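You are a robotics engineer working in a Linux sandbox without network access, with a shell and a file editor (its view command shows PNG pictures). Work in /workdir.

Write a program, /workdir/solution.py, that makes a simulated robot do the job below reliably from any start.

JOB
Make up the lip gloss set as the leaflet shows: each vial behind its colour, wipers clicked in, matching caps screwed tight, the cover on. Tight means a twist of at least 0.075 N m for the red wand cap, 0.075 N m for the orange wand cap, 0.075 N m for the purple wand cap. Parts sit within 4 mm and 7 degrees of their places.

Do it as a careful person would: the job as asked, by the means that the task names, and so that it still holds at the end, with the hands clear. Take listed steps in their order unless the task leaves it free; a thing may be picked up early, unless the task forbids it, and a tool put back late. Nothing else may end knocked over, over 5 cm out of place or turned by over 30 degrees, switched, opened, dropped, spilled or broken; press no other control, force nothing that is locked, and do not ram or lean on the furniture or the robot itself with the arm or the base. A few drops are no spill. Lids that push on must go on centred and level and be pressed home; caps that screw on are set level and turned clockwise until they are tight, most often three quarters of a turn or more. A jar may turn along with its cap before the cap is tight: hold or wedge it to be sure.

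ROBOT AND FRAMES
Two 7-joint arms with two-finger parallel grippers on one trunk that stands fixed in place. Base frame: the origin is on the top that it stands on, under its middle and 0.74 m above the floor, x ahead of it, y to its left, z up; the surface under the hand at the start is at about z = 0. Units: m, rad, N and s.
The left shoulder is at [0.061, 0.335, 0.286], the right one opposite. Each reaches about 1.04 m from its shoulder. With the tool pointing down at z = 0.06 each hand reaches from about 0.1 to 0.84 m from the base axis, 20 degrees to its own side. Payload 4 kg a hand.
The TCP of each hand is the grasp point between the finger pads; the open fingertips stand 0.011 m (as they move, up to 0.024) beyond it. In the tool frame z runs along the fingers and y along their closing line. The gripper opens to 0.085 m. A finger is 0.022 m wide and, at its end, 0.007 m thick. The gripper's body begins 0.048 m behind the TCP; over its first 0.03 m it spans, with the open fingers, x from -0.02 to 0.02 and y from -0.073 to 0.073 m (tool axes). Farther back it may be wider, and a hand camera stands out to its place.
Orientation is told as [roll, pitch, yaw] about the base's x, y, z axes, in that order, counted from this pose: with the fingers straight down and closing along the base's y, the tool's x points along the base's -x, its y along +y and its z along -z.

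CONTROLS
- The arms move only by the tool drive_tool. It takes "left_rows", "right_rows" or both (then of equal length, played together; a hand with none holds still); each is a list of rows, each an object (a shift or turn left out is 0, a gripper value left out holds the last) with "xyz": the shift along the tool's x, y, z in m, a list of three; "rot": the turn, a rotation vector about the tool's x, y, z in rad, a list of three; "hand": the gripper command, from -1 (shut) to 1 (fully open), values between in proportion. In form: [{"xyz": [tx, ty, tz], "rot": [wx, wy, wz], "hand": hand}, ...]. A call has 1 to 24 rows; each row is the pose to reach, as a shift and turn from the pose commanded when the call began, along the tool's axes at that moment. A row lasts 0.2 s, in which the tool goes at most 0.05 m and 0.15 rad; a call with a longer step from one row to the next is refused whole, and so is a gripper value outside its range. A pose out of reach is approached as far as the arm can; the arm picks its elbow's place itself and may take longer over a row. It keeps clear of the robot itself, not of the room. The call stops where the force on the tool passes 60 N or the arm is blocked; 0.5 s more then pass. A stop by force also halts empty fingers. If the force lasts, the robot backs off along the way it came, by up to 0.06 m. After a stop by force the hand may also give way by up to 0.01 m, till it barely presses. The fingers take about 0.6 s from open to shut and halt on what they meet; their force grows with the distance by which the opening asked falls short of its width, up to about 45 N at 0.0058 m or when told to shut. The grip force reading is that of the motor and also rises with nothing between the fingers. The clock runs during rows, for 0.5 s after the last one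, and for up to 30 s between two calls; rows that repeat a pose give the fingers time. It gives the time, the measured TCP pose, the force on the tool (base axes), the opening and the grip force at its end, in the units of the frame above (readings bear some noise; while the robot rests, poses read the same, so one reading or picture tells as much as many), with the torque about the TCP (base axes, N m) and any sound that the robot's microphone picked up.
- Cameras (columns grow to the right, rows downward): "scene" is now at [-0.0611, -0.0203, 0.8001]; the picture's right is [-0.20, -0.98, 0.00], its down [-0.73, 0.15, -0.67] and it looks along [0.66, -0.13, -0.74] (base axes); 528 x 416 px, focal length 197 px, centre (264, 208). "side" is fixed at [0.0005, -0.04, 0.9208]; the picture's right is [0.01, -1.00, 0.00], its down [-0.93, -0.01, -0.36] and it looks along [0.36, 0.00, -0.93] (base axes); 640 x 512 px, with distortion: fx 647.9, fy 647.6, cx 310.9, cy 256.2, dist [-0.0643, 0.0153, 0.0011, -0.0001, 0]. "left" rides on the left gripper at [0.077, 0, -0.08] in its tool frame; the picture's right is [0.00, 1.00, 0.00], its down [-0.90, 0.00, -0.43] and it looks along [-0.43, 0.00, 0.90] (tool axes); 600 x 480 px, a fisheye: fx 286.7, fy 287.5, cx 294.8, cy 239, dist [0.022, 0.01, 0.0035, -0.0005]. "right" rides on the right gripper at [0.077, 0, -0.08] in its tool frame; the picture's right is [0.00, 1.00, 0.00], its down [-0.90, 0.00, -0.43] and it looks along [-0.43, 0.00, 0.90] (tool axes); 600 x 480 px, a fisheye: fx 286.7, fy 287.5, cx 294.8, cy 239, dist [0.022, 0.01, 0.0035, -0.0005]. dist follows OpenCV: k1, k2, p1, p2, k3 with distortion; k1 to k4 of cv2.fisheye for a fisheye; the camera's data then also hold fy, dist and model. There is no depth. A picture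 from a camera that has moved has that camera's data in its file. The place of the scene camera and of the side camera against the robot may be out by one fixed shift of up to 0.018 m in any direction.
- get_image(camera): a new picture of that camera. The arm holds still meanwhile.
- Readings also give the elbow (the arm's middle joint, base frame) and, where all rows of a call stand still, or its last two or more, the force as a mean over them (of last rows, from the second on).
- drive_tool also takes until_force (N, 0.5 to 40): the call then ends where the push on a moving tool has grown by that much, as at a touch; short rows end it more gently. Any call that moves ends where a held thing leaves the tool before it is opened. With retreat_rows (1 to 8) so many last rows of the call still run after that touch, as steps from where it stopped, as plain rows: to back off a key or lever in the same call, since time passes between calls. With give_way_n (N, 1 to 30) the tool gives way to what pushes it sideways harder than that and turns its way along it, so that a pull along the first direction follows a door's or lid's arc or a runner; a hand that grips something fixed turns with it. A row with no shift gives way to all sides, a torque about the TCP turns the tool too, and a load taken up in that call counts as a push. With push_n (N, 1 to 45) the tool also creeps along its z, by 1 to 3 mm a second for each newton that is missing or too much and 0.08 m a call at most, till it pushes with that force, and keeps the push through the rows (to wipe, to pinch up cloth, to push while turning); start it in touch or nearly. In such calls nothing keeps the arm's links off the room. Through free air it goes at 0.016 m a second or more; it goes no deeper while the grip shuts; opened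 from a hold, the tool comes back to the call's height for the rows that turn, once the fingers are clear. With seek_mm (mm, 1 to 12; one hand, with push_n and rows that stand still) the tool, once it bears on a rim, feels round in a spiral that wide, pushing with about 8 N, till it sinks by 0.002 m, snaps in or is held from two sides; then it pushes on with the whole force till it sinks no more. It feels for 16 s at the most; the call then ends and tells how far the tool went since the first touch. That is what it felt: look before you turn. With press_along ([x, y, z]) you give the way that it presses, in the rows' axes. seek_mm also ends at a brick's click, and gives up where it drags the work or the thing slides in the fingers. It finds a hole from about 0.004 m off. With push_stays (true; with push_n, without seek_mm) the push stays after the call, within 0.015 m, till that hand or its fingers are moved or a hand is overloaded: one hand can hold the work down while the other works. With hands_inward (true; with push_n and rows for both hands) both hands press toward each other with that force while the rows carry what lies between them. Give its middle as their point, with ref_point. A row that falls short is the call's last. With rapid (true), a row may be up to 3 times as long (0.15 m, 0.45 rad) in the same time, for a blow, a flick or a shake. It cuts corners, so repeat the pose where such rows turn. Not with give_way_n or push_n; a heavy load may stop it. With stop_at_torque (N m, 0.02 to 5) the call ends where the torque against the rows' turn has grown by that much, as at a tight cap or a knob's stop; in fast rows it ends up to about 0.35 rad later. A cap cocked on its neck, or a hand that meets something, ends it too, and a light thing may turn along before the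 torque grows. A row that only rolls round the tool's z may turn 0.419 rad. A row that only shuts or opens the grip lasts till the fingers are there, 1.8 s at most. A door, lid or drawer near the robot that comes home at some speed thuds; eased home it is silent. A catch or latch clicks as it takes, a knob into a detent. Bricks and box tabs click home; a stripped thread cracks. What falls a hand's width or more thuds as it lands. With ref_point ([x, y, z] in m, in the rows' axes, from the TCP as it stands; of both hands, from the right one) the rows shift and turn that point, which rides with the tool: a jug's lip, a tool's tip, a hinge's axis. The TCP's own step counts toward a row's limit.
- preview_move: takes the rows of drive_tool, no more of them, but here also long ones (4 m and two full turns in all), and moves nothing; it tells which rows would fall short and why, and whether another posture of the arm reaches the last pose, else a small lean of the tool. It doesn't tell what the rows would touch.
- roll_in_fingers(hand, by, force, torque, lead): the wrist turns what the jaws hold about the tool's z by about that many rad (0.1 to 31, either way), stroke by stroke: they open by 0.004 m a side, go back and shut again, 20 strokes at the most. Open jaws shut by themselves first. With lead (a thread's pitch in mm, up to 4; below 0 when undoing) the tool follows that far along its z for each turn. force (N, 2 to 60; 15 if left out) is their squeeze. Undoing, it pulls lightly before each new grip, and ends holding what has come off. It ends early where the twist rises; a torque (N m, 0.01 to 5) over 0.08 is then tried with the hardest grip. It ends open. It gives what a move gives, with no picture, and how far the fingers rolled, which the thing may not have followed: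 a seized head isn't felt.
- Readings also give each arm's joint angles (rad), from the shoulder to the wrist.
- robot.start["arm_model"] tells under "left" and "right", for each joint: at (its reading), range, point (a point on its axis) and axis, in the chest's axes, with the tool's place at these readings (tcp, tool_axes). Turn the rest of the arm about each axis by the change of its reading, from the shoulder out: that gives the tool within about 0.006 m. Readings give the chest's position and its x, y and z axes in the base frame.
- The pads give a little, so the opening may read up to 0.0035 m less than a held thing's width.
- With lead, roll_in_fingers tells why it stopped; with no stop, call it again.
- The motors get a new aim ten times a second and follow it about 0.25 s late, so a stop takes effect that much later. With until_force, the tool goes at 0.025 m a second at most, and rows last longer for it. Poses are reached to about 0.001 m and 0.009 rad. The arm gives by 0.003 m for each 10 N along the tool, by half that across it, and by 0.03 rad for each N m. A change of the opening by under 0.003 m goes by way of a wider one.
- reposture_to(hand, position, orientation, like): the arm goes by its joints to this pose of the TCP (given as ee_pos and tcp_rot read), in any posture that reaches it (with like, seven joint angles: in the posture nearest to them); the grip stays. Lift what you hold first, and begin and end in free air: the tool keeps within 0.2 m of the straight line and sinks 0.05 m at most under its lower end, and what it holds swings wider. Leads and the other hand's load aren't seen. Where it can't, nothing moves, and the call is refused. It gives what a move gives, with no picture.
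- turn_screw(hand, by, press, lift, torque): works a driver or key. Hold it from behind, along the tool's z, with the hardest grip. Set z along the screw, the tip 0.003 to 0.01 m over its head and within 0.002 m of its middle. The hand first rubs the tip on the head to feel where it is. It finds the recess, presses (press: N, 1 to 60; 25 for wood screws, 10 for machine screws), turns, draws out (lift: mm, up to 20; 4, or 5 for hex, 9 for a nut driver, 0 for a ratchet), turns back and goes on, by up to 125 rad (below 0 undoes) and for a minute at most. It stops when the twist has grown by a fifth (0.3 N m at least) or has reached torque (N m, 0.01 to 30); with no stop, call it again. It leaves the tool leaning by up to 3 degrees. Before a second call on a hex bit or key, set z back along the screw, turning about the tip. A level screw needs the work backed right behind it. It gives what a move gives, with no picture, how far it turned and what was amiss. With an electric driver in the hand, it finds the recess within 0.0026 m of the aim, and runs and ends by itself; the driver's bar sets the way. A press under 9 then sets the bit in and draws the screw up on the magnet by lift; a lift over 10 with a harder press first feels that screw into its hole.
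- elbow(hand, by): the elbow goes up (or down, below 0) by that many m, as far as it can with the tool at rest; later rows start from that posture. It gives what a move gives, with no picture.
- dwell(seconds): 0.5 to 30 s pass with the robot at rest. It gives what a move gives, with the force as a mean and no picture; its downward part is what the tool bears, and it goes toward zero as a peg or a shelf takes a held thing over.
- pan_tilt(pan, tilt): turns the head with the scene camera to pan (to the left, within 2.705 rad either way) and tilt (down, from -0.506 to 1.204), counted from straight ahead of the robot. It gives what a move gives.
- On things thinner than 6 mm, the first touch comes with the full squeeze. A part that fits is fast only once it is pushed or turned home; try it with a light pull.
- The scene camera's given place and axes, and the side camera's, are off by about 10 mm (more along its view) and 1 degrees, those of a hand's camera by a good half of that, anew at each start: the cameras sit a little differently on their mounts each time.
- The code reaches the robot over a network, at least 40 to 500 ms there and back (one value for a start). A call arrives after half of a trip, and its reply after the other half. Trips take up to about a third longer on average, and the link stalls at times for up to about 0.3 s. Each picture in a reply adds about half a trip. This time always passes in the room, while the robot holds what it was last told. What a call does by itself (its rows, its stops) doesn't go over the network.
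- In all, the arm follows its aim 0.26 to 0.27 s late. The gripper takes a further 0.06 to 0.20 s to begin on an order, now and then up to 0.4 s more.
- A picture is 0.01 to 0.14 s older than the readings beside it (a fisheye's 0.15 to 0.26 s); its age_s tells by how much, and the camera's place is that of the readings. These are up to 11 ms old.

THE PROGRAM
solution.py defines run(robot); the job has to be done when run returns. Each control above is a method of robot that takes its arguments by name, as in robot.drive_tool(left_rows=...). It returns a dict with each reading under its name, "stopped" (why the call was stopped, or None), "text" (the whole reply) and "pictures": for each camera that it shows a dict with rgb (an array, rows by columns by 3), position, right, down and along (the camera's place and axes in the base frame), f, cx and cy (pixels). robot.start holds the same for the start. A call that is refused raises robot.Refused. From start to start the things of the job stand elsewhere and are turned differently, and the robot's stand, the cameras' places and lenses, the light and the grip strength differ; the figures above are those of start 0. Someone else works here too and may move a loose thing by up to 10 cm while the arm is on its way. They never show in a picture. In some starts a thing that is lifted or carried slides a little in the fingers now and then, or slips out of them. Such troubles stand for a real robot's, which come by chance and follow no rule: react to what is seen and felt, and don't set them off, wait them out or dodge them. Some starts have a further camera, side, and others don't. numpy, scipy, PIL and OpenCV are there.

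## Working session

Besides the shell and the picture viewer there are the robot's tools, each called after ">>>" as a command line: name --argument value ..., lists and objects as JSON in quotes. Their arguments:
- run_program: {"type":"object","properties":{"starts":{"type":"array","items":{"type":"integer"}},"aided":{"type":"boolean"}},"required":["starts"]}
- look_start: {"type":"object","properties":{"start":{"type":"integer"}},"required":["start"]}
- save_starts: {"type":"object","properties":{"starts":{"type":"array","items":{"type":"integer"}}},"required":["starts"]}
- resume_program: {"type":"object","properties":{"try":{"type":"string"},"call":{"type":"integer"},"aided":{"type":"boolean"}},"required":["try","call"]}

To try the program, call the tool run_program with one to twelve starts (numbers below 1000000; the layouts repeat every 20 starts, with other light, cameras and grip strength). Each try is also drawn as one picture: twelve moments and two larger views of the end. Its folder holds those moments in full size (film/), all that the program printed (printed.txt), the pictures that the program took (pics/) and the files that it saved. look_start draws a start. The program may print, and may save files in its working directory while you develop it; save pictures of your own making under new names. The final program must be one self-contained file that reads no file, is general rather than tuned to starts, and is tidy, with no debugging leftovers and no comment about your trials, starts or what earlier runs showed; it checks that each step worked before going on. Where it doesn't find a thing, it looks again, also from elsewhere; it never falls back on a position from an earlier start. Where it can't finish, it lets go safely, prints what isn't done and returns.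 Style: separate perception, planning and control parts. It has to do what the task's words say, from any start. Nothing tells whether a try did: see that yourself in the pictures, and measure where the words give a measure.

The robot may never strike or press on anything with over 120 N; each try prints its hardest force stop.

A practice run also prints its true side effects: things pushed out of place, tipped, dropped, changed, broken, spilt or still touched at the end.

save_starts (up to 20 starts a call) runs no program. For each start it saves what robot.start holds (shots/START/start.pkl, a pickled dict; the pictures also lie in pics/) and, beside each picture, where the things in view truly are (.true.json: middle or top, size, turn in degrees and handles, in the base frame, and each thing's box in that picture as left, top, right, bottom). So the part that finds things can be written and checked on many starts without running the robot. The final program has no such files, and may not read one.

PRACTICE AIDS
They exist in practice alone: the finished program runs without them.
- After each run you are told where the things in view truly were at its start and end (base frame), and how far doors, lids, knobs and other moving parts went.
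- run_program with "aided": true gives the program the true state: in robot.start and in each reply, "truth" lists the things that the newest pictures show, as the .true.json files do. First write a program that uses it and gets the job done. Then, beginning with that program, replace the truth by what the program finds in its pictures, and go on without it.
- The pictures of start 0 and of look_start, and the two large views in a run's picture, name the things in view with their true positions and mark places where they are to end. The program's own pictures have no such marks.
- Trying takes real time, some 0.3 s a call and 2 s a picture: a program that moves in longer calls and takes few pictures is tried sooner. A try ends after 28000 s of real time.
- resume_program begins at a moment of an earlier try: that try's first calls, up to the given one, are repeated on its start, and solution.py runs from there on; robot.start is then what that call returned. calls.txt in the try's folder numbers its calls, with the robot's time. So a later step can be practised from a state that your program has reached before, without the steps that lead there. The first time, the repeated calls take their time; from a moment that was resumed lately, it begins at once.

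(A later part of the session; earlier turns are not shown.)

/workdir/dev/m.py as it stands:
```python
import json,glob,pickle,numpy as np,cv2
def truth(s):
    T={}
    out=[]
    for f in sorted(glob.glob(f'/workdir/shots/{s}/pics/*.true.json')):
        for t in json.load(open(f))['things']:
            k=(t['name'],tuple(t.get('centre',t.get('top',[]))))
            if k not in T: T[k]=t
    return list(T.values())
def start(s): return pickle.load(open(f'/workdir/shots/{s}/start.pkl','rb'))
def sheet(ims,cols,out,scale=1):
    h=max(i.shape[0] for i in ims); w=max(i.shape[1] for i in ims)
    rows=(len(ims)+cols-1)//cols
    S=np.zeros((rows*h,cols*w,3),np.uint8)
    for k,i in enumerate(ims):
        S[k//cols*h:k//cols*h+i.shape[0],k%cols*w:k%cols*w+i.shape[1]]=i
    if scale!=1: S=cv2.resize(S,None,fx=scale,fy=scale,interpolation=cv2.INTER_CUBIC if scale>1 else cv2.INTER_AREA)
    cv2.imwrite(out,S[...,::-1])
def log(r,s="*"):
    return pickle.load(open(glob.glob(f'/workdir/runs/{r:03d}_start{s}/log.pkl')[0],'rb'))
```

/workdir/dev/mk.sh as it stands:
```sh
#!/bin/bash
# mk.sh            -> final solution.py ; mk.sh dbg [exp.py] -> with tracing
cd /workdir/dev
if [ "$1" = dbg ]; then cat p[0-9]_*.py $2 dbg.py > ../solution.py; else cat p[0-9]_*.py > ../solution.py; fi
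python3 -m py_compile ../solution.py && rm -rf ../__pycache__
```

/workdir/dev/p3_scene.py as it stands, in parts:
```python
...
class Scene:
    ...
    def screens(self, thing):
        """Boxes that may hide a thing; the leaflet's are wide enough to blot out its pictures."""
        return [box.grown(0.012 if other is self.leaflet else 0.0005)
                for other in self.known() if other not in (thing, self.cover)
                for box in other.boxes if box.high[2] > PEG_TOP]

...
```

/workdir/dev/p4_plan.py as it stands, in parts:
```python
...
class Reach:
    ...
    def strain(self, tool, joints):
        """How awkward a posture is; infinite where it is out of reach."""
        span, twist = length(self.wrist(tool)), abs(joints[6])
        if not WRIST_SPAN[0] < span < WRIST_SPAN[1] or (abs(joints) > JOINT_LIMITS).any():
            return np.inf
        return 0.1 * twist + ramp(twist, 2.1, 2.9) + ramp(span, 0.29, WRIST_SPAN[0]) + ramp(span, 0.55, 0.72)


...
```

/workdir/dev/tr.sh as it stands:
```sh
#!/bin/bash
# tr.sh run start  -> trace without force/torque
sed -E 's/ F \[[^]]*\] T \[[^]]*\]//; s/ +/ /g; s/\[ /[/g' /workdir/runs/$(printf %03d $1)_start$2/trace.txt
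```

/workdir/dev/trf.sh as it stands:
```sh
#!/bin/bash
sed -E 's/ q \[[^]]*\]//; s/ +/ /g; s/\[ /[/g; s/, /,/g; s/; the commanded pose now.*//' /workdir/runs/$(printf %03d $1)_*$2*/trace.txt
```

```bash
cd /workdir/dev; sed -i 's/ramp(span, 0.29, WRIST_SPAN\[0\])/ramp(span, 0.278, WRIST_SPAN[0])/' p4_plan.py; ./mk.sh dbg; cat > sm.sh <<'E'
#!/bin/bash
# sm.sh run -> short summary of each try
for d in /workdir/runs/$(printf %03d $1)_start*; do echo "== ${d##*_} calls $(wc -l < $d/calls.txt) t=$(tail -1 $d/calls.txt | cut -d' ' -f2) gropes $(grep -c grope $d/trace.txt 2>/dev/null) $(grep END $d/trace.txt 2>/dev/null)"; cut -c1-200 $d/printed.txt | uniq -c | tail -${2:-8}; done
E
chmod +x sm.sh
```

```text
(no output)
```

>>> run_program --starts '[2,3,4,14,17,9,1,12]' --aided true

```text
start 2: the program crashed; ended at 281 s after 66 calls; force stops 0; side effects: none; picture: runs/015_start2/film.png
truly, at the start (base frame, m): gloss stand middle [0.209, 0.256, 0.015], turned -68.0 degrees; red gloss vial middle [0.42, 0.232, 0.044], turned -88.0 degrees; orange gloss vial middle [0.421, 0.177, 0.044], turned -88.0 degrees; purple gloss vial middle [0.418, 0.287, 0.044], turned -88.0 degrees; clear cover middle [0.372, -0.257, 0.058], turned -82.0 degrees; white wiper middle [0.345, 0.285, 0.017], turned -88.0 degrees; red wand cap middle [0.285, -0.324, 0.055], turned -82.0 degrees; white wiper middle [0.347, 0.23, 0.017], turned -88.0 degrees; orange wand cap middle [0.287, -0.199, 0.054], turned 179.0 degrees; white wiper middle [0.348, 0.175, 0.017], turned -88.0 degrees; purple wand cap middle [0.301, -0.281, 0.054], turned 22.0 degrees; wand board middle [0.323, -0.264, 0.032], turned -82.0 degrees; gloss set leaflet middle [0.611, 0.037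, 0.133], turned -93.0 degrees; vial board middle [0.385, 0.231, 0.009], turned -88.0 degrees; post board middle [0.615, -0.042, 0.671], turned -90.0 degrees
truly, at the end (base frame, m): gloss stand middle [0.233, 0.188, 0.015], turned -87.0 degrees; red gloss vial middle [0.42, 0.232, 0.044], turned -88.0 degrees; orange gloss vial middle [0.421, 0.177, 0.044], turned -88.0 degrees; purple gloss vial middle [0.418, 0.287, 0.044], turned -88.0 degrees; clear cover middle [0.372, -0.257, 0.058], turned -82.0 degrees; white wiper middle [0.345, 0.285, 0.017], turned -88.0 degrees; red wand cap middle [0.285, -0.324, 0.055], turned -82.0 degrees; white wiper middle [0.347, 0.23, 0.017], turned -88.0 degrees; orange wand cap middle [0.287, -0.199, 0.054], turned 179.0 degrees; white wiper middle [0.348, 0.175, 0.017], turned -88.0 degrees; purple wand cap middle [0.301, -0.281, 0.054], turned 22.0 degrees; wand board middle [0.323, -0.264, 0.032], turned -82.0 degrees; vial board middle [0.385, 0.231, 0.009], turned -88.0 degrees
Trying again: the stand slipped out of the fingers
Traceback (most recent call last):
  File "solution.py", line 2039, in run
    try: _run(robot)
         ~~~~^^^^^^^
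  File "solution.py", line 1967, in run
    job.attempt(steps[0][1])
    ~~~~~~~~~~~^^^^^^^^^^^^^
  File "solution.py", line 1836, in attempt
    return step()
  File "solution.py", line 1873, in prepare_stand
    if self.make_stand_workable():
       ~~~~~~~~~~~~~~~~~~~~~~~~^^
  File "solution.py", line 1855, in make_stand_workable
    if self.planner.workable(stand.pose, most_cost=3.0):
       ~~~~~~~~~~~~~~~~~~~~~^^^^^^^^^^^^^^^^^^^^^^^^^^^
  File "solution.py", line 1372, in workable
    place = apply(stand, (socket, 0, height))
  File "solution.py", line 110, in apply
    return np.asarray(points, float) @ pose[:3, :3].T + pose[:3, 3]
                                       ~~~~^^^^^^^^
TypeError: 'NoneType' object is not subscriptable

start 3: the program ran to its end; ended at 764 s after 233 calls; force stops 0; side effects: none; picture: runs/015_start3/film.png
truly, at the start (base frame, m): gloss stand middle [0.166, 0.36, 0.015], turned -73.0 degrees; red gloss vial middle [0.368, 0.425, 0.044], turned -83.0 degrees; orange gloss vial middle [0.375, 0.37, 0.044], turned -83.0 degrees; purple gloss vial middle [0.362, 0.479, 0.044], turned -83.0 degrees; clear cover middle [0.363, -0.069, 0.058], turned 55.0 degrees; white wiper middle [0.289, 0.47, 0.017], turned -83.0 degrees; red wand cap middle [0.277, -0.152, 0.055], turned -72.0 degrees; white wiper middle [0.318, 0.398, 0.017], turned -169.0 degrees; orange wand cap middle [0.26, -0.035, 0.054], turned 24.0 degrees; white wiper middle [0.317, 0.353, 0.017], turned -141.0 degrees; purple wand cap middle [0.26, -0.1, 0.055], turned -72.0 degrees; gloss set leaflet middle [0.556, 0.168, 0.133], turned -93.0 degrees; wand board middle [0.302, -0.086, 0.032], turned -72.0 degrees; vial board middle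 [0.334, 0.42, 0.009], turned -83.0 degrees
truly, at the end (base frame, m): gloss stand middle [0.282, 0.197, 0.015], turned -73.0 degrees; red gloss vial middle [0.27, 0.237, 0.048], turned -163.0 degrees; orange gloss vial middle [0.282, 0.198, 0.048], turned -163.0 degrees; purple gloss vial middle [0.294, 0.157, 0.048], turned -163.0 degrees; clear cover middle [0.363, -0.069, 0.058], turned 55.0 degrees; white wiper middle [0.289, 0.47, 0.017], turned -83.0 degrees; red wand cap middle [0.277, -0.152, 0.055], turned -72.0 degrees; white wiper middle [0.318, 0.398, 0.017], turned -169.0 degrees; orange wand cap middle [0.26, -0.035, 0.054], turned 24.0 degrees; white wiper middle [0.317, 0.353, 0.017], turned -141.0 degrees; purple wand cap middle [0.26, -0.1, 0.055], turned -72.0 degrees; vial board middle [0.334, 0.42, 0.009], turned -83.0 degrees; gloss set leaflet middle [0.556, 0.168, 0.133], turned -93.0 degrees; wand board middle [0.302, -0.086, 0.032], turned -72.0 degrees
Trying again: the left arm was stopped: stopped in row 7 (left hand): the force on the tool changed by as much as was asked; the commanded pose now lies on the row's line, as far along as the tool got
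Trying again: the left arm was stopped: stopped in row 8 (left hand): the force on the tool changed by as much as was asked; the commanded pose now lies on the row's line, as far along as the tool got
Trying again: the left arm was stopped: stopped in row 6 (left hand): the force on the tool changed by as much as was asked; the commanded pose now lies on the row's line, as far along as the tool got
Trying again: no hand can take hold of the wiper
Trying again: no hand can take hold of the wiper
Trying again: no hand can take hold of the wiper
Trying again: no hand can take hold of the wiper
Trying again: no hand can take hold of the wiper
Stopped, as no hand can take hold of the wiper.  Still to do: click a wiper into the red vial; click a wiper into the orange vial; click a wiper into the purple vial; screw the red cap tight; screw the orange cap tight; screw the purple cap tight; put the cover on.

start 4: the program ran to its end; ended at 941 s after 299 calls; force stops 0; side effects: none; picture: runs/015_start4/film.png
truly, at the start (base frame, m): gloss stand middle [0.112, 0.013, 0.015], turned 78.0 degrees; red gloss vial middle [0.353, 0.271, 0.044], turned 100.0 degrees; orange gloss vial middle [0.372, 0.232, 0.044], turned -78.0 degrees; purple gloss vial middle [0.339, 0.344, 0.044], turned -160.0 degrees; clear cover middle [0.362, -0.219, 0.058], turned -114.0 degrees; white wiper middle [0.277, 0.324, 0.017], turned -78.0 degrees; red wand cap middle [0.253, -0.231, 0.055], turned -114.0 degrees; white wiper middle [0.289, 0.27, 0.017], turned -78.0 degrees; orange wand cap middle [0.297, -0.13, 0.055], turned -114.0 degrees; white wiper middle [0.301, 0.216, 0.017], turned -78.0 degrees; purple wand cap middle [0.275, -0.181, 0.055], turned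 -114.0 degrees; gloss set leaflet middle [0.564, 0.044, 0.133], turned -90.0 degrees; wand board middle [0.316, -0.199, 0.032], turned -114.0 degrees; vial board middle [0.326, 0.278, 0.009], turned -78.0 degrees
truly, at the end (base frame, m): gloss stand middle [0.16, 0.026, 0.015], turned 79.0 degrees; red gloss vial middle [0.151, -0.015, 0.048], turned 79.0 degrees; orange gloss vial middle [0.16, 0.026, 0.048], turned 169.0 degrees; purple gloss vial middle [0.168, 0.067, 0.048], turned -12.0 degrees; clear cover middle [0.362, -0.219, 0.058], turned -114.0 degrees; white wiper middle [0.277, 0.324, 0.017], turned -78.0 degrees; red wand cap middle [0.253, -0.231, 0.055], turned -114.0 degrees; white wiper middle [0.289, 0.27, 0.017], turned -78.0 degrees; orange wand cap middle [0.297, -0.13, 0.055], turned -114.0 degrees; white wiper middle [0.301, 0.216, 0.017], turned -78.0 degrees; purple wand cap middle [0.275, -0.181, 0.055], turned -114.0 degrees; vial board middle [0.326, 0.278, 0.009], turned -78.0 degrees; wand board middle [0.316, -0.199, 0.032], turned -114.0 degrees
Trying again: the left arm was stopped: stopped in row 6 (left hand): the force on the tool changed by as much as was asked; the commanded pose now lies on the row's line, as far along as the tool got
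Trying again: the left arm was stopped: stopped in row 6 (left hand): the force on the tool changed by as much as was asked; the commanded pose now lies on the row's line, as far along as the tool got
Trying again: the purple vial does not go in
Trying again: no hand can take hold of the wiper
Trying again: no hand can take hold of the wiper
Trying again: no hand can take hold of the wiper
Trying again: no hand can take hold of the wiper
Trying again: no hand can take hold of the wiper
Stopped, as no hand can take hold of the wiper.  Still to do: click a wiper into the red vial; click a wiper into the orange vial; click a wiper into the purple vial; screw the red cap tight; screw the orange cap tight; screw the purple cap tight; put the cover on.

start 14: the simulator could not run this start; take another

start 17: the program ran to its end; ended at 598 s after 172 calls; force stops 0; side effects: none; picture: runs/015_start17/film.png
truly, at the start (base frame, m): gloss stand middle [0.283, 0.152, 0.015], turned 101.0 degrees; red gloss vial middle [0.276, 0.382, 0.044], turned -95.0 degrees; orange gloss vial middle [0.271, 0.327, 0.044], turned -95.0 degrees; purple gloss vial middle [0.281, 0.437, 0.044], turned -95.0 degrees; clear cover middle [0.265, -0.144, 0.058], turned -84.0 degrees; white wiper middle [0.208, 0.444, 0.017], turned -95.0 degrees; red wand cap middle [0.177, -0.21, 0.055], turned -84.0 degrees; white wiper middle [0.203, 0.389, 0.017], turned -95.0 degrees; orange wand cap middle [0.165, -0.1, 0.055], turned -84.0 degrees; white wiper middle [0.198, 0.334, 0.017], turned -95.0 degrees; purple wand cap middle [0.153, -0.149, 0.055], turned 62.0 degrees; gloss set leaflet middle [0.455, 0.092, 0.133], turned -92.0 degrees; wand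 board middle [0.216, -0.15, 0.032], turned -84.0 degrees; vial board middle [0.241, 0.385, 0.009], turned -95.0 degrees
truly, at the end (base frame, m): gloss stand middle [0.274, 0.162, 0.015], turned 100.0 degrees; red gloss vial middle [0.282, 0.12, 0.048], turned 100.0 degrees; orange gloss vial middle [0.275, 0.161, 0.048], turned -80.0 degrees; purple gloss vial middle [0.267, 0.203, 0.048], turned 100.0 degrees; clear cover middle [0.265, -0.144, 0.058], turned -84.0 degrees; white wiper middle [0.208, 0.444, 0.017], turned -95.0 degrees; red wand cap middle [0.177, -0.21, 0.055], turned -84.0 degrees; white wiper middle [0.203, 0.389, 0.017], turned -95.0 degrees; orange wand cap middle [0.165, -0.1, 0.055], turned -84.0 degrees; white wiper middle [0.198, 0.334, 0.017], turned -95.0 degrees; purple wand cap middle [0.153, -0.149, 0.055], turned 62.0 degrees; vial board middle [0.241, 0.385, 0.009], turned -95.0 degrees; wand board middle [0.216, -0.15, 0.032], turned -84.0 degrees; gloss set leaflet middle [0.455, 0.092, 0.133], turned -92.0 degrees
Trying again: no hand can take hold of the wiper
Trying again: no hand can take hold of the wiper
Trying again: no hand can take hold of the wiper
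Trying again: no hand can take hold of the wiper
Trying again: no hand can take hold of the wiper
Stopped, as no hand can take hold of the wiper.  Still to do: click a wiper into the red vial; click a wiper into the orange vial; click a wiper into the purple vial; screw the red cap tight; screw the orange cap tight; screw the purple cap tight; put the cover on.

start 9: the program did not end by itself; ended at 123 s after 48 calls; force stops 0; side effects: none; picture: runs/015_start9/film.png
truly, at the start (base frame, m): gloss stand middle [0.256, 0.008, 0.015], turned -180.0 degrees; red gloss vial middle [0.369, 0.327, 0.044], turned -108.0 degrees; orange gloss vial middle [0.352, 0.274, 0.044], turned -108.0 degrees; purple gloss vial middle [0.385, 0.379, 0.044], turned -108.0 degrees; clear cover middle [0.357, -0.154, 0.058], turned -95.0 degrees; white wiper middle [0.316, 0.401, 0.017], turned -108.0 degrees; red wand cap middle [0.258, -0.201, 0.055], turned -95.0 degrees; white wiper middle [0.286, 0.366, 0.017], turned -142.0 degrees; orange wand cap middle [0.267, -0.091, 0.055], turned -95.0 degrees; white wiper middle [0.282, 0.297, 0.017], turned -108.0 degrees; purple wand cap middle [0.262, -0.146, 0.055], turned -95.0 degrees; wand board middle [0.307, -0.15, 0.032], turned -95.0 degrees; gloss set leaflet middle [0.564, 0.053, 0.133], turned -90.0 degrees; vial board middle [0.335, 0.337, 0.009], turned -108.0 degrees
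truly, at the end (base frame, m): gloss stand middle [0.256, 0.008, 0.015], turned -180.0 degrees; red gloss vial middle [0.369, 0.327, 0.044], turned -108.0 degrees; orange gloss vial middle [0.352, 0.274, 0.044], turned -108.0 degrees; purple gloss vial middle [0.385, 0.379, 0.044], turned -108.0 degrees; clear cover middle [0.357, -0.154, 0.058], turned -95.0 degrees; white wiper middle [0.316, 0.401, 0.017], turned -108.0 degrees; red wand cap middle [0.258, -0.201, 0.055], turned -95.0 degrees; white wiper middle [0.286, 0.366, 0.017], turned -142.0 degrees; orange wand cap middle [0.267, -0.091, 0.055], turned -95.0 degrees; white wiper middle [0.282, 0.297, 0.017], turned -108.0 degrees; purple wand cap middle [0.262, -0.146, 0.055], turned -95.0 degrees; wand board middle [0.307, -0.15, 0.032], turned -95.0 degrees; gloss set leaflet middle [0.564, 0.053, 0.133], turned -90.0 degrees; vial board middle [0.335, 0.337, 0.009], turned -108.0 degrees

start 1: the program ran to its end; ended at 597 s after 152 calls; force stops 0; side effects: none; picture: runs/015_start1/film.png
truly, at the start (base frame, m): gloss stand middle [0.34, 0.09, 0.015], turned 168.0 degrees; red gloss vial middle [0.349, 0.367, 0.044], turned -101.0 degrees; orange gloss vial middle [0.356, 0.319, 0.044], turned -74.0 degrees; purple gloss vial middle [0.359, 0.421, 0.044], turned -101.0 degrees; clear cover middle [0.363, -0.109, 0.058], turned -86.0 degrees; white wiper middle [0.288, 0.435, 0.017], turned -101.0 degrees; red wand cap middle [0.272, -0.171, 0.055], turned -86.0 degrees; white wiper middle [0.292, 0.39, 0.017], turned 151.0 degrees; orange wand cap middle [0.264, -0.061, 0.055], turned -86.0 degrees; white wiper middle [0.265, 0.337, 0.017], turned -111.0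 degrees; purple wand cap middle [0.268, -0.116, 0.055], turned -86.0 degrees; gloss set leaflet middle [0.539, 0.09, 0.133], turned -90.0 degrees; vial board middle [0.315, 0.373, 0.009], turned -101.0 degrees; wand board middle [0.313, -0.113, 0.032], turned -86.0 degrees
truly, at the end (base frame, m): gloss stand middle [0.34, 0.09, 0.015], turned 168.0 degrees; red gloss vial middle [0.382, 0.081, 0.048], turned 78.0 degrees; orange gloss vial middle [0.34, 0.09, 0.048], turned -103.0 degrees; purple gloss vial middle [0.299, 0.099, 0.048], turned -103.0 degrees; clear cover middle [0.363, -0.109, 0.058], turned -86.0 degrees; white wiper middle [0.288, 0.435, 0.017], turned -101.0 degrees; red wand cap middle [0.272, -0.171, 0.055], turned -86.0 degrees; white wiper middle [0.292, 0.39, 0.017], turned 151.0 degrees; orange wand cap middle [0.264, -0.061, 0.055], turned -86.0 degrees; white wiper middle [0.265, 0.337, 0.017], turned -111.0 degrees; purple wand cap middle [0.268, -0.116, 0.055], turned -86.0 degrees; vial board middle [0.315, 0.373, 0.009], turned -101.0 degrees; wand board middle [0.313, -0.113, 0.032], turned -86.0 degrees; gloss set leaflet middle [0.539, 0.09, 0.133], turned -90.0 degrees
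Trying again: no hand can take hold of the wiper
Trying again: no hand can take hold of the wiper
Trying again: no hand can take hold of the wiper
Trying again: no hand can take hold of the wiper
Trying again: no hand can take hold of the wiper
Stopped, as no hand can take hold of the wiper.  Still to do: click a wiper into the red vial; click a wiper into the orange vial; click a wiper into the purple vial; screw the red cap tight; screw the orange cap tight; screw the purple cap tight; put the cover on.

start 12: the program ran to its end; ended at 525 s after 144 calls; force stops 0; side effects: none; picture: runs/015_start12/film.png
truly, at the start (base frame, m): gloss stand middle [0.334, 0.078, 0.015], turned -68.0 degrees; red gloss vial middle [0.289, 0.308, 0.044], turned -97.0 degrees; orange gloss vial middle [0.282, 0.253, 0.044], turned -97.0 degrees; purple gloss vial middle [0.295, 0.362, 0.044], turned -97.0 degrees; clear cover middle [0.309, -0.173, 0.058], turned -86.0 degrees; white wiper middle [0.232, 0.38, 0.017], turned 10.0 degrees; red wand cap middle [0.218, -0.234, 0.055], turned -86.0 degrees; white wiper middle [0.23, 0.33, 0.017], turned 159.0 degrees; orange wand cap middle [0.21, -0.125, 0.055], turned -86.0 degrees; white wiper middle [0.23, 0.276, 0.017], turned -45.0 degrees; purple wand cap middle [0.214, -0.179, 0.055], turned -86.0 degrees; gloss set leaflet middle [0.51, 0.054, 0.133], turned -87.0 degrees; wand board middle [0.259, -0.176, 0.032], turned -86.0 degrees; vial board middle [0.254, 0.312, 0.009], turned -97.0 degrees
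truly, at the end (base frame, m): gloss stand middle [0.334, 0.078, 0.015], turned -68.0 degrees; red gloss vial middle [0.318, 0.117, 0.048], turned 112.0 degrees; orange gloss vial middle [0.334, 0.078, 0.048], turned -158.0 degrees; purple gloss vial middle [0.295, 0.362, 0.044], turned -97.0 degrees; clear cover middle [0.309, -0.173, 0.058], turned -86.0 degrees; white wiper middle [0.232, 0.38, 0.017], turned 10.0 degrees; red wand cap middle [0.218, -0.234, 0.055], turned -86.0 degrees; white wiper middle [0.23, 0.33, 0.017], turned 159.0 degrees; orange wand cap middle [0.21, -0.125, 0.055], turned -86.0 degrees; white wiper middle [0.23, 0.276, 0.017], turned -45.0 degrees; purple wand cap middle [0.214, -0.179, 0.055], turned -86.0 degrees; vial board middle [0.254, 0.312, 0.009], turned -97.0 degrees; wand board middle [0.259, -0.176, 0.032], turned -86.0 degrees; gloss set leaflet middle [0.51, 0.054, 0.133], turned -87.0 degrees
Trying again: no hand can take hold of the purple vial
Trying again: no hand can take hold of the purple vial
Trying again: no hand can take hold of the purple vial
Trying again: no hand can take hold of the purple vial
Trying again: no hand can take hold of the purple vial
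Stopped, as no hand can take hold of the purple vial.  Still to do: stand the purple vial behind its colour; click a wiper into the red vial; click a wiper into the orange vial; click a wiper into the purple vial; screw the red cap tight; screw the orange cap tight; screw the purple cap tight; put the cover on.
```

```bash
cd /workdir; free -m; cat /sys/fs/cgroup/memory.max /sys/fs/cgroup/memory.events /sys/fs/cgroup/memory.peak 2>/dev/null; dev/sm.sh 15 1 | cut -c1-150; tail -3 runs/015_start9/trace.txt | cut -c1-200; ls runs/015_start9 runs/015_start14; dev/trf.sh 15 start1/ | grep -E "LOC|SETB" | cut -c1-150| tail -22
```

```text
               total        used        free      shared  buff/cache   available
Mem:            3984         353        3507          13         344        3630
Swap:              0           0           0
== start1 calls 152 t=596.7 gropes 0 END real 1182 cpu 151
      1 Stopped, as no hand can take hold of the wiper.  Still to do: click a wiper into the red vial; click a wiper into the orange vial; click a wip
== start12 calls 144 t=525.3 gropes 1 END real 1131 cpu 143
      1 Stopped, as no hand can take hold of the purple vial.  Still to do: stand the purple vial behind its colour; click a wiper into the red vial; 
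== start14 calls  t= gropes 0 
      5 Trying again: the left arm has no clear way
== start17 calls 172 t=598.1 gropes 1 END real 1207 cpu 160
      1 Stopped, as no hand can take hold of the wiper.  Still to do: click a wiper into the red vial; click a wiper into the orange vial; click a wip
== start2 calls 66 t=280.9 gropes 0 END real 912 cpu 109
      1 TypeError: 'NoneType' object is not subscriptable
== start3 calls 233 t=764.0 gropes 2 END real 1288 cpu 163
      1 Stopped, as no hand can take hold of the wiper.  Still to do: click a wiper into the red vial; click a wiper into the orange vial; click a wip
== start4 calls 299 t=940.6 gropes 3 END real 1474 cpu 201
      1 Stopped, as no hand can take hold of the wiper.  Still to do: click a wiper into the red vial; click a wiper into the orange vial; click a wip
== start9 calls 48 t=123.0 gropes 0 
  LOC orange cap [0, 1, 2, 3, 4, 5] True sup 0.79 0.7s [266.6 -91.3  64.3] [-0. -0. -0.] ERR [-0.4 -0.3 -0.4] yaw -95.0 tilt 0
  LOC purple cap [0, 1, 2, 3, 4, 5] True sup 0.80 0.3s [ 262.1 -146.    64.1] [-0.  0. -0.] ERR [ 0.1 -0.  -0.6] yaw -95.0 tilt 0
  LOC wiper [0, 1, 2, 3, 4, 5] True sup 0.97 8.4s [282.2 296.7   8.6] [0. 0. 0.] ERR [ 0.2 -0.3 -0.9] yaw -108.0 tilt 0
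runs/015_start14:
pics
printed.txt
solution.py
trace.txt

runs/015_start9:
calls.txt
film
film.png
pics
printed.txt
solution.py
trace.txtdev/sm.sh: line 3: /workdir/runs/015_start14/calls.txt: No such file or directory
tail: cannot open '/workdir/runs/015_start14/calls.txt' for reading: No such file or directory
sed: can't read /workdir/runs/015_*start1/*/trace.txt: No such file or directory
```

```bash
cd /workdir; dmesg 2>/dev/null | grep -i -E "oom|killed" | tail -3; sed -i 's#_\*$2\*/#_start$2/#' dev/trf.sh; dev/trf.sh 15 1 | grep -E "LOC|SETB" | cut -c1-150| head -32;  dev/trf.sh 15 14 | tail -20 | cut -c1-200
```

```text
 LOC leaflet [0,1,2,3,4,5] True sup 0.78 0.1s [444.6 87.7 -0. ] [-0. 0. -0.3] ERR [2.1 -2.8 -0. ] yaw -90.0 tilt 0
 LOC red vial [0,1,2,3,4,5] True sup 0.86 3.0s [349.2 366.8 9. ] [-0. -0. -9.5] ERR [0.2 -0.2 -0. ] yaw -101.0 tilt 0
 LOC orange vial [0,1,2,3,4,5] True sup 0.91 2.5s [356.2 318.3 9.5] [0. -0. 14.9] ERR [0.2 -0.7 0.5] yaw -74.0 tilt 0
 LOC purple vial [0,1,2,3,4,5] True sup 0.81 2.1s [359.6 420.8 9. ] [0. -0. -9.3] ERR [0.6 -0.2 0. ] yaw -101.0 tilt 0
 LOC red cap [0,1,2,3,4,5] True sup 0.95 0.6s [272.1 -170.4 64.1] [-0. 0. -0.] ERR [0.1 0.6 -0.6] yaw -86.0 tilt 0
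 LOC orange cap [0,1,2,3,4,5] True sup 0.94 1.1s [264.4 -60.9 63.8] [0. 0. -0.] ERR [0.4 0.1 -0.9] yaw -86.0 tilt 0
 LOC purple cap [0,1,2,3,4,5] True sup 0.82 0.4s [268.4 -115.6 64. ] [0. -0. 0.] ERR [0.4 0.4 -0.7] yaw -86.0 tilt 0
 LOC wiper [0,1,2,3,4,5] True sup 1.00 10.6s [265. 337.5 9. ] [0. 0. 0.] ERR [-0. 0.5 -0.5] yaw -111.0 tilt 0
 LOC wiper [0,1,2,3,4,5] True sup 1.00 21.7s [265. 337.5 9. ] [0. 0. 0.] ERR [-0. 0.5 -0.5] yaw -111.0 tilt 0
 LOC wiper [0,1,2,3,4,5] True sup 1.00 8.5s [265. 337.5 9. ] [0. 0. 0.] ERR [-0. 0.5 -0.5] yaw -111.0 tilt 0
 LOC cover [0,1,2,3,4,5] True sup 0.90 4.0s [363.1 -109.2 8.6] [0. -0. -86.2] ERR [0.1 -0.2 -0.4] yaw -86.0 tilt 0
 LOC vial board [0,1,2,3,4,5] True sup 0.93 3.3s [315.2 373.8 -0. ] [-0. 0. 79.6] ERR [0.2 0.8 -9. ] yaw -101.0 tilt 0
 LOC wand board [0,1,2,3,4,5] True sup 0.81 3.5s [313.1 -112.9 -0. ] [0. 0. -85.6] ERR [0.1 0.1 -32. ] yaw -86.0 tilt 0
 LOC red vial [22,23] True sup 0.99 0.1s [348.6 366.7 8.8] [-0. 0. -10.3] ERR [-0.4 -0.3 -0.2] yaw -101.0 tilt 0
 LOC stand [26,27] True sup 0.89 0.1s [340.6 90.1 0. ] [0. 0. 167.8] ERR [0.6 0.1 0. ] yaw 168.0 tilt 0
 LOC red vial [26,27] True sup 0.83 0.2s [381.9 80.7 12.9] [0. 0. 168.] ERR [-0.1 -0.3 -0.1] yaw 78.0 tilt 0
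 LOC orange vial [28,29] True sup 0.95 0.1s [355.9 318.6 9.1] [-0. -0. 16.4] ERR [-0.1 -0.4 0.1] yaw -74.0 tilt 0
 LOC stand [32,33] True sup 0.82 0.2s [340.5 89.7 0. ] [0. 0. 167.7] ERR [0.5 -0.3 0. ] yaw 168.0 tilt 0
 LOC stand [35,36] True sup 0.72 0.7s [340.3 89.7 0. ] [0. 0. 167.5] ERR [0.3 -0.3 0. ] yaw 168.0 tilt 0
 LOC orange vial [35,36] True sup 0.92 0.1s [340. 89.6 12.8] [0. -0. -13.2] ERR [-0. -0.4 -0.2] yaw -103.0 tilt 0
 LOC purple vial [37,38] True sup 0.89 0.2s [359.5 420.9 9.1] [0. 0. -9.6] ERR [0.5 -0.1 0.1] yaw -101.0 tilt 0
 LOC stand [41,42] True sup 0.79 1.0s [340.3 89.8 0. ] [0. 0. 168.] ERR [0.3 -0.2 -0. ] yaw 168.0 tilt 0
 LOC purple vial [41,42] True sup 0.82 0.1s [299.2 99.5 12.4] [0. 0. -13.4] ERR [0.2 0.5 -0.6] yaw -103.0 tilt 0
 LOC wiper [43,44] True sup 1.00 0.1s [264.7 337.3 9. ] [0. 0. 0.] ERR [-0.3 0.3 -0.5] yaw -111.0 tilt 0
 SETBACK no hand can take hold of the wiper
 LOC wiper [45,46] True sup 1.00 0.2s [264.8 337.1 8.4] [0. -0. 0.] ERR [-0.2 0.1 -1.1] yaw -111.0 tilt 0
 SETBACK no hand can take hold of the wiper
 LOC wiper [47,48] True sup 1.00 0.1s [264.9 337. 8.6] [0. -0. 0.] ERR [-0.1 0. -0.9] yaw -111.0 tilt 0
 SETBACK no hand can take hold of the wiper
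 LOC wiper [49,50] True sup 1.00 0.2s [264.8 337. 8.6] [0. -0. 0.] ERR [-0.2 0. -0.9] yaw -111.0 tilt 0
 SETBACK no hand can take hold of the wiper
 LOC wiper [51,52] True sup 1.00 0.2s [264.8 337.1 8.6] [0. 0. 0.] ERR [-0.2 0.1 -0.9] yaw -111.0 tilt 0
#49 t=151 calibrate>move>reposture L [294.4 24.5 140.2] [0.0,0.0,-2.62] F [0.0,0.7,0.0] T [0.01,0.0,0.01] w 85.2 0.0 | 
#50 calibrate>look PIC 24
#51 t=158 calibrate>move>reposture L [294.9 224.5 189.7] [-0.002,0.003,3.14] F [-0.1,0.8,1.2] T [0.02,-0.02,-0.02] w 85.2 0.1 | 
#52 calibrate>look PIC 25
#53 t=164 calibrate>move>reposture L [254.7 104.8 140. ] [0.002,-0.003,2.096] F [-0.6,0.9,0.4] T [-0.03,0.03,-0.01] w 85.2 0.1 | 
#54 calibrate>look PIC 26
#55 t=172 calibrate>move>reposture L [174.6 104.7 190.1] [0.0,0.002,1.571] F [0.6,-1.0,0.5] T [-0.01,-0.03,0.0] w 85.2 0.0 | 
#56 calibrate>look PIC 27
#57 t=179 calibrate>move>reposture L [334.2 24.9 140.3] [0.003,-0.004,0.527] F [-1.0,-0.3,-0.3] T [-0.01,0.02,-0.01] w 85.2 0.1 | 
#58 calibrate>look PIC 28
 LOC leaflet [0,1,2,3,4,5] True sup 0.66 0.1s [582.5 -235.9 0. ] [-0. 0. -0.] ERR [236. -365.9 0. ] yaw -91.0 tilt 0
 LOC red vial [0,1,2,3,4,5] True sup 0.85 17.8s [251. 369.9 9.2] [0. -0. 11.3] ERR [0. -0.1 0.2] yaw -78.0 tilt 0
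 LOC orange vial [0,1,2,3,4,5] True sup 0.90 4.5s [276.8 329.4 9. ] [0. -0. -9.] ERR [-0.2 -0.6 -0. ] yaw 172.0 tilt 0
 LOC purple vial [0,1,2,3,4,5] True sup 0.74 7.6s [239.7 423.8 8.9] [0. -0. 11.9] ERR [-0.3 -0.2 -0.1] yaw -78.0 tilt 0
 LOC red cap [0,1,2,3,4,5] True sup 0.89 0.8s [155.2 -157.4 63.5] [-0. -0. -0.] ERR [0.2 -0.4 -1.2] yaw -102.0 tilt 0
 LOC orange cap [0,1,2,3,4,5] True sup 0.94 1.3s [178.4 -49.5 64.4] [-0. 0. -0.] ERR [0.4 0.5 -0.3] yaw -102.0 tilt 0
 LOC purple cap [0,1,2,3,4,5] True sup 0.81 0.5s [166.6 -103.6 63.8] [-0. -0. 0.] ERR [-0.4 -0.6 -0.9] yaw -102.0 tilt 0
 LOC wiper [0,1,2,3,4,5] True sup 1.00 7.4s [190.7 301.3 8.6] [0. 0. 0.] ERR [-0.3 0.3 -0.9] yaw -78.0 tilt 0
 LOC wiper [0,1,2,3,4,5] True sup 1.00 8.2s [190.7 301.3 8.6] [0. 0. 0.] ERR [-0.3 0.3 -0.9] yaw -78.0 tilt 0
 LOC wiper [0,1,2,3,4,5] True sup 1.00 8.3s [190.7 301.3 8.6] [0. 0. 0.] ERR [-0.3 0.3 -0.9] yaw -78.0 tilt 0
```

```bash
cd /workdir; sed -i 's/box.high\[2\] > PEG_TOP\]/box.high[2] > BOARD_TOP]/' dev/p3_scene.py; f(){ dev/trf.sh $1 $2 | grep -v PIC | grep -B$3 -A1 -m$4 SETBACK | sed 's/: the force on the tool changed.*//' | cut -c1-190; }; echo S2; f 15 2 11 1 | head -13; echo S3;  f 15 3 4 3; echo S14; dev/tr.sh 15 14 | grep -v PIC | grep -B2 -m3 SETBACK | cut -c1-170
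```

```text
S2
#55 t=228 prepare_stand>make_stand_workable>relocate>take>descend>glide {'until_force': 4} L [213.1 247.7 67.6] [0.001,-0.44,1.957] F [0.1,0.2,-1.0] T [-0.01,0.0,0.01] w 51.3 0.0 | 
 CONF stand True sup 0.92/411 [208.9 256.4 0. ] [0. 0. -67.8] ERR [-0.1 0.4 0. ] yaw -68.0 tilt 0
#57 t=261 prepare_stand>make_stand_workable>relocate>take>descend>glide {'until_force': 4} L [212.7 248.4 39.7] [0.001,-0.438,1.957] F [0.2,0.1,0.5] T [0.0,-0.02,0.0] w 51.3 0.1 | 
#58 t=262 prepare_stand>make_stand_workable>relocate>take>settle L [212.8 246.8 39.8] [0.001,-0.438,1.957] F [0.9,0.1,-0.1] T [-0.01,0.01,0.02] w 51.3 0.1 | 
#59 t=264 prepare_stand>make_stand_workable>relocate>take>settle L [212.8 246.8 39.8] [0.001,-0.438,1.957] F [0.5,-0.1,0.6] T [0.0,0.04,-0.01] w 51.3 0.1 | 
#60 t=265 prepare_stand>make_stand_workable>relocate>take>settle L [212.1 247.6 39.1] [0.001,-0.438,1.957] F [-0.6,-0.1,-0.4] T [-0.02,-0.01,0.02] w 51.3 0.2 | 
#61 t=267 prepare_stand>make_stand_workable>relocate>take>grasp>squeeze>set_opening L [212.5 247.6 39.2] [0.001,-0.438,1.957] F [1.8,-0.7,-0.4] T [0.1,0.07,-0.07] w 36.1 30.0 | 
#62 t=268 prepare_stand>make_stand_workable>relocate>take>grasp>squeeze>set_opening L [212.2 247.4 39.2] [0.001,-0.438,1.957] F [0.4,0.0,0.0] T [-0.06,0.11,0.01] w 36.1 29.9 | 
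#63 t=270 prepare_stand>make_stand_workable>relocate>take>glide L [212.3 248.3 59.4] [0.002,-0.436,1.957] F [0.3,-0.2,-5.3] T [-0.06,0.0,0.01] w 36.1 30.1 | 
#64 t=273 prepare_stand>make_stand_workable>relocate>set_down>move>glide L [211.9 247.8 166.6] [0.001,-0.438,1.957] F [-0.2,0.5,-5.1] T [-0.06,-0.01,0.02] w 36.1 30.3 | 
#65 t=276 prepare_stand>make_stand_workable>relocate>set_down>move>reposture L [239. 150.4 166.5] [0.005,-0.44,1.431] F [-0.2,-0.2,0.2] T [0.02,-0.01,0.05] w 25.3 0.0 | heard: thud / stopped
 SETBACK the stand slipped out of the fingers
#66 t=281 withdraw>move>reposture L [309.9 420.4 169.9] [0.002,0.0,-1.997] F [0.5,-1.3,-0.4] T [0.03,0.0,0.04] w 25.3 0.1 | 
S3
#54 t=174 prepare_stand>make_stand_workable>relocate>take>set_opening L [175.5 362.7 141.6] [0.0,-0.612,-2.838] F [-0.6,-0.2,0.1] T [-0.01,-0.01,0.01] w 72.4 0.1 | 
#55 t=179 prepare_stand>make_stand_workable>relocate>take>descend>glide {'until_force': 4} L [177.1 362.1 62.6] [-0.002,-0.607,-2.836] F [-0.8,0.7,-0.1] T [0.01,0.02,-0.02] w 72.4 0.1 | 
 CONF stand True sup 0.85/352 [165.5 359.3 0. ] [0. 0. -72.6] ERR [-0.5 -0.7 0. ] yaw -73.0 tilt 0
#57 t=185 prepare_stand>make_stand_workable>relocate>take>descend>glide {'until_force': 4} L [176.4 362.4 48.9] [0.0,-0.607,-2.836] F [-0.4,0.5,1.3] T [-0.04,-0.02,0.0] w 72.4 0.7 | stopped 
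 SETBACK the left arm was stopped: stopped in row 7 (left hand)
#58 t=190 prepare_stand>make_stand_workable>inspect>look_at>move>glide L [176.8 361.8 145.5] [-0.002,-0.606,-2.836] F [-0.2,-0.5,-0.2] T [-0.02,0.01,0.03] w 72.4 0.1 | 
--
#65 t=217 prepare_stand>make_stand_workable>relocate>take>set_opening L [176.1 363.1 146.1] [0.007,-0.613,-2.845] F [-0.4,0.5,-1.0] T [0.0,0.01,0.03] w 72.4 0.1 | 
#66 t=222 prepare_stand>make_stand_workable>relocate>take>descend>glide {'until_force': 4} L [175.7 362. 61.8] [-0.005,-0.607,-2.838] F [0.4,-0.2,-0.2] T [0.03,0.02,0.01] w 72.4 0.1 | 
 CONF stand True sup 0.85/357 [165.8 359.6 0. ] [0. 0. -72.7] ERR [-0.2 -0.4 0. ] yaw -73.0 tilt 0
#68 t=226 prepare_stand>make_stand_workable>relocate>take>descend>glide {'until_force': 4} L [173.8 362.1 45.5] [-0.005,-0.607,-2.84] F [-0.8,0.4,0.4] T [-0.01,0.0,-0.02] w 72.4 0.1 | stoppe
 SETBACK the left arm was stopped: stopped in row 8 (left hand)
#69 t=258 prepare_stand>make_stand_workable>inspect>look_at>move>glide L [173.7 362. 147.1] [-0.005,-0.606,-2.838] F [-0.1,0.3,-0.8] T [0.02,-0.01,0.02] w 72.4 0.1 | 
--
#76 t=280 prepare_stand>make_stand_workable>relocate>take>set_opening L [175.4 362. 145.9] [0.005,-0.611,-2.846] F [-1.2,-0.3,-0.7] T [0.02,-0.04,0.0] w 72.4 0.1 | 
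#77 t=285 prepare_stand>make_stand_workable>relocate>take>descend>glide {'until_force': 4} L [176.2 364.5 63.3] [-0.005,-0.614,-2.833] F [-0.5,-0.5,-0.1] T [-0.01,0.01,-0.01] w 72.4 0.0 | 
 CONF stand True sup 0.80/351 [165.7 359.6 0. ] [0. 0. -72.8] ERR [-0.3 -0.4 -0. ] yaw -73.0 tilt 0
#79 t=289 prepare_stand>make_stand_workable>relocate>take>descend>glide {'until_force': 4} L [176.6 364.2 49.1] [-0.003,-0.613,-2.833] F [1.1,1.7,0.9] T [-0.05,-0.05,0.04] w 72.4 0.6 | stopp
 SETBACK the left arm was stopped: stopped in row 6 (left hand)
#80 t=292 prepare_stand>make_stand_workable>inspect>look_at>move>glide L [175.6 362.4 144.5] [-0.005,-0.613,-2.833] F [0.4,0.2,-0.3] T [-0.01,-0.02,-0.03] w 72.4 0.1 | 
S14
#38 t=117 calibrate>move>reposture R [310.2 -419.9 169.8] [-0.004, -0.002, 2.004] w 85.4 0.1 q [-0.3 0.1 0.1 2.3 -0. 0.8 -0.8] | 
#39 t=121 calibrate>move>reposture L [294.2 24.4 139.9] [-0.002, 0.0, -2.613] w 85.2 0.0 q [0.9 0.4 -0. 2. 0. 0.8 -1.4] | 
 SETBACK the left arm has no clear way
 SETBACK the left arm has no clear way
 SETBACK the left arm has no clear way
```

```bash
cd /workdir; ls runs/015_start14/pics | head -8; cat runs/015_start14/pics/$(ls runs/015_start14/pics | grep json | sed -n 3p) | head -c 700; cd dev; python3 - <<'E'
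from m import *
F=sorted(glob.glob('/workdir/runs/015_start14/pics/*.png'))
print([f.split('/')[-1] for f in F][:16])
F=[f for f in F if not f.split('/')[-1].startswith('000')][:12]
sheet([cv2.imread(f)[::-1,::-1,::-1] for f in F],4,'/workdir/view/a.png',.7)
E
```

```text
000_left.json
000_left.png
000_right.json
000_right.png
000_scene.json
000_scene.png
000_side.json
000_side.png
{"position": [-0.0738, 0.0023, 0.7834], "right": [0.0283, -0.9996, 0.0], "down": [-0.8492, -0.024, -0.5275], "along": [0.5273, 0.0149, -0.8495], "f": 238.5, "cx": 264.0, "cy": 208.0, "age_s": 0.095}['000_left.png', '000_right.png', '000_scene.png', '000_side.png', '007_left.png', '009_left.png', '012_left.png', '014_left.png', '017_left.png', '019_left.png', '022_right.png', '024_right.png', '027_right.png', '030_right.png', '032_right.png', '035_right.png']
```

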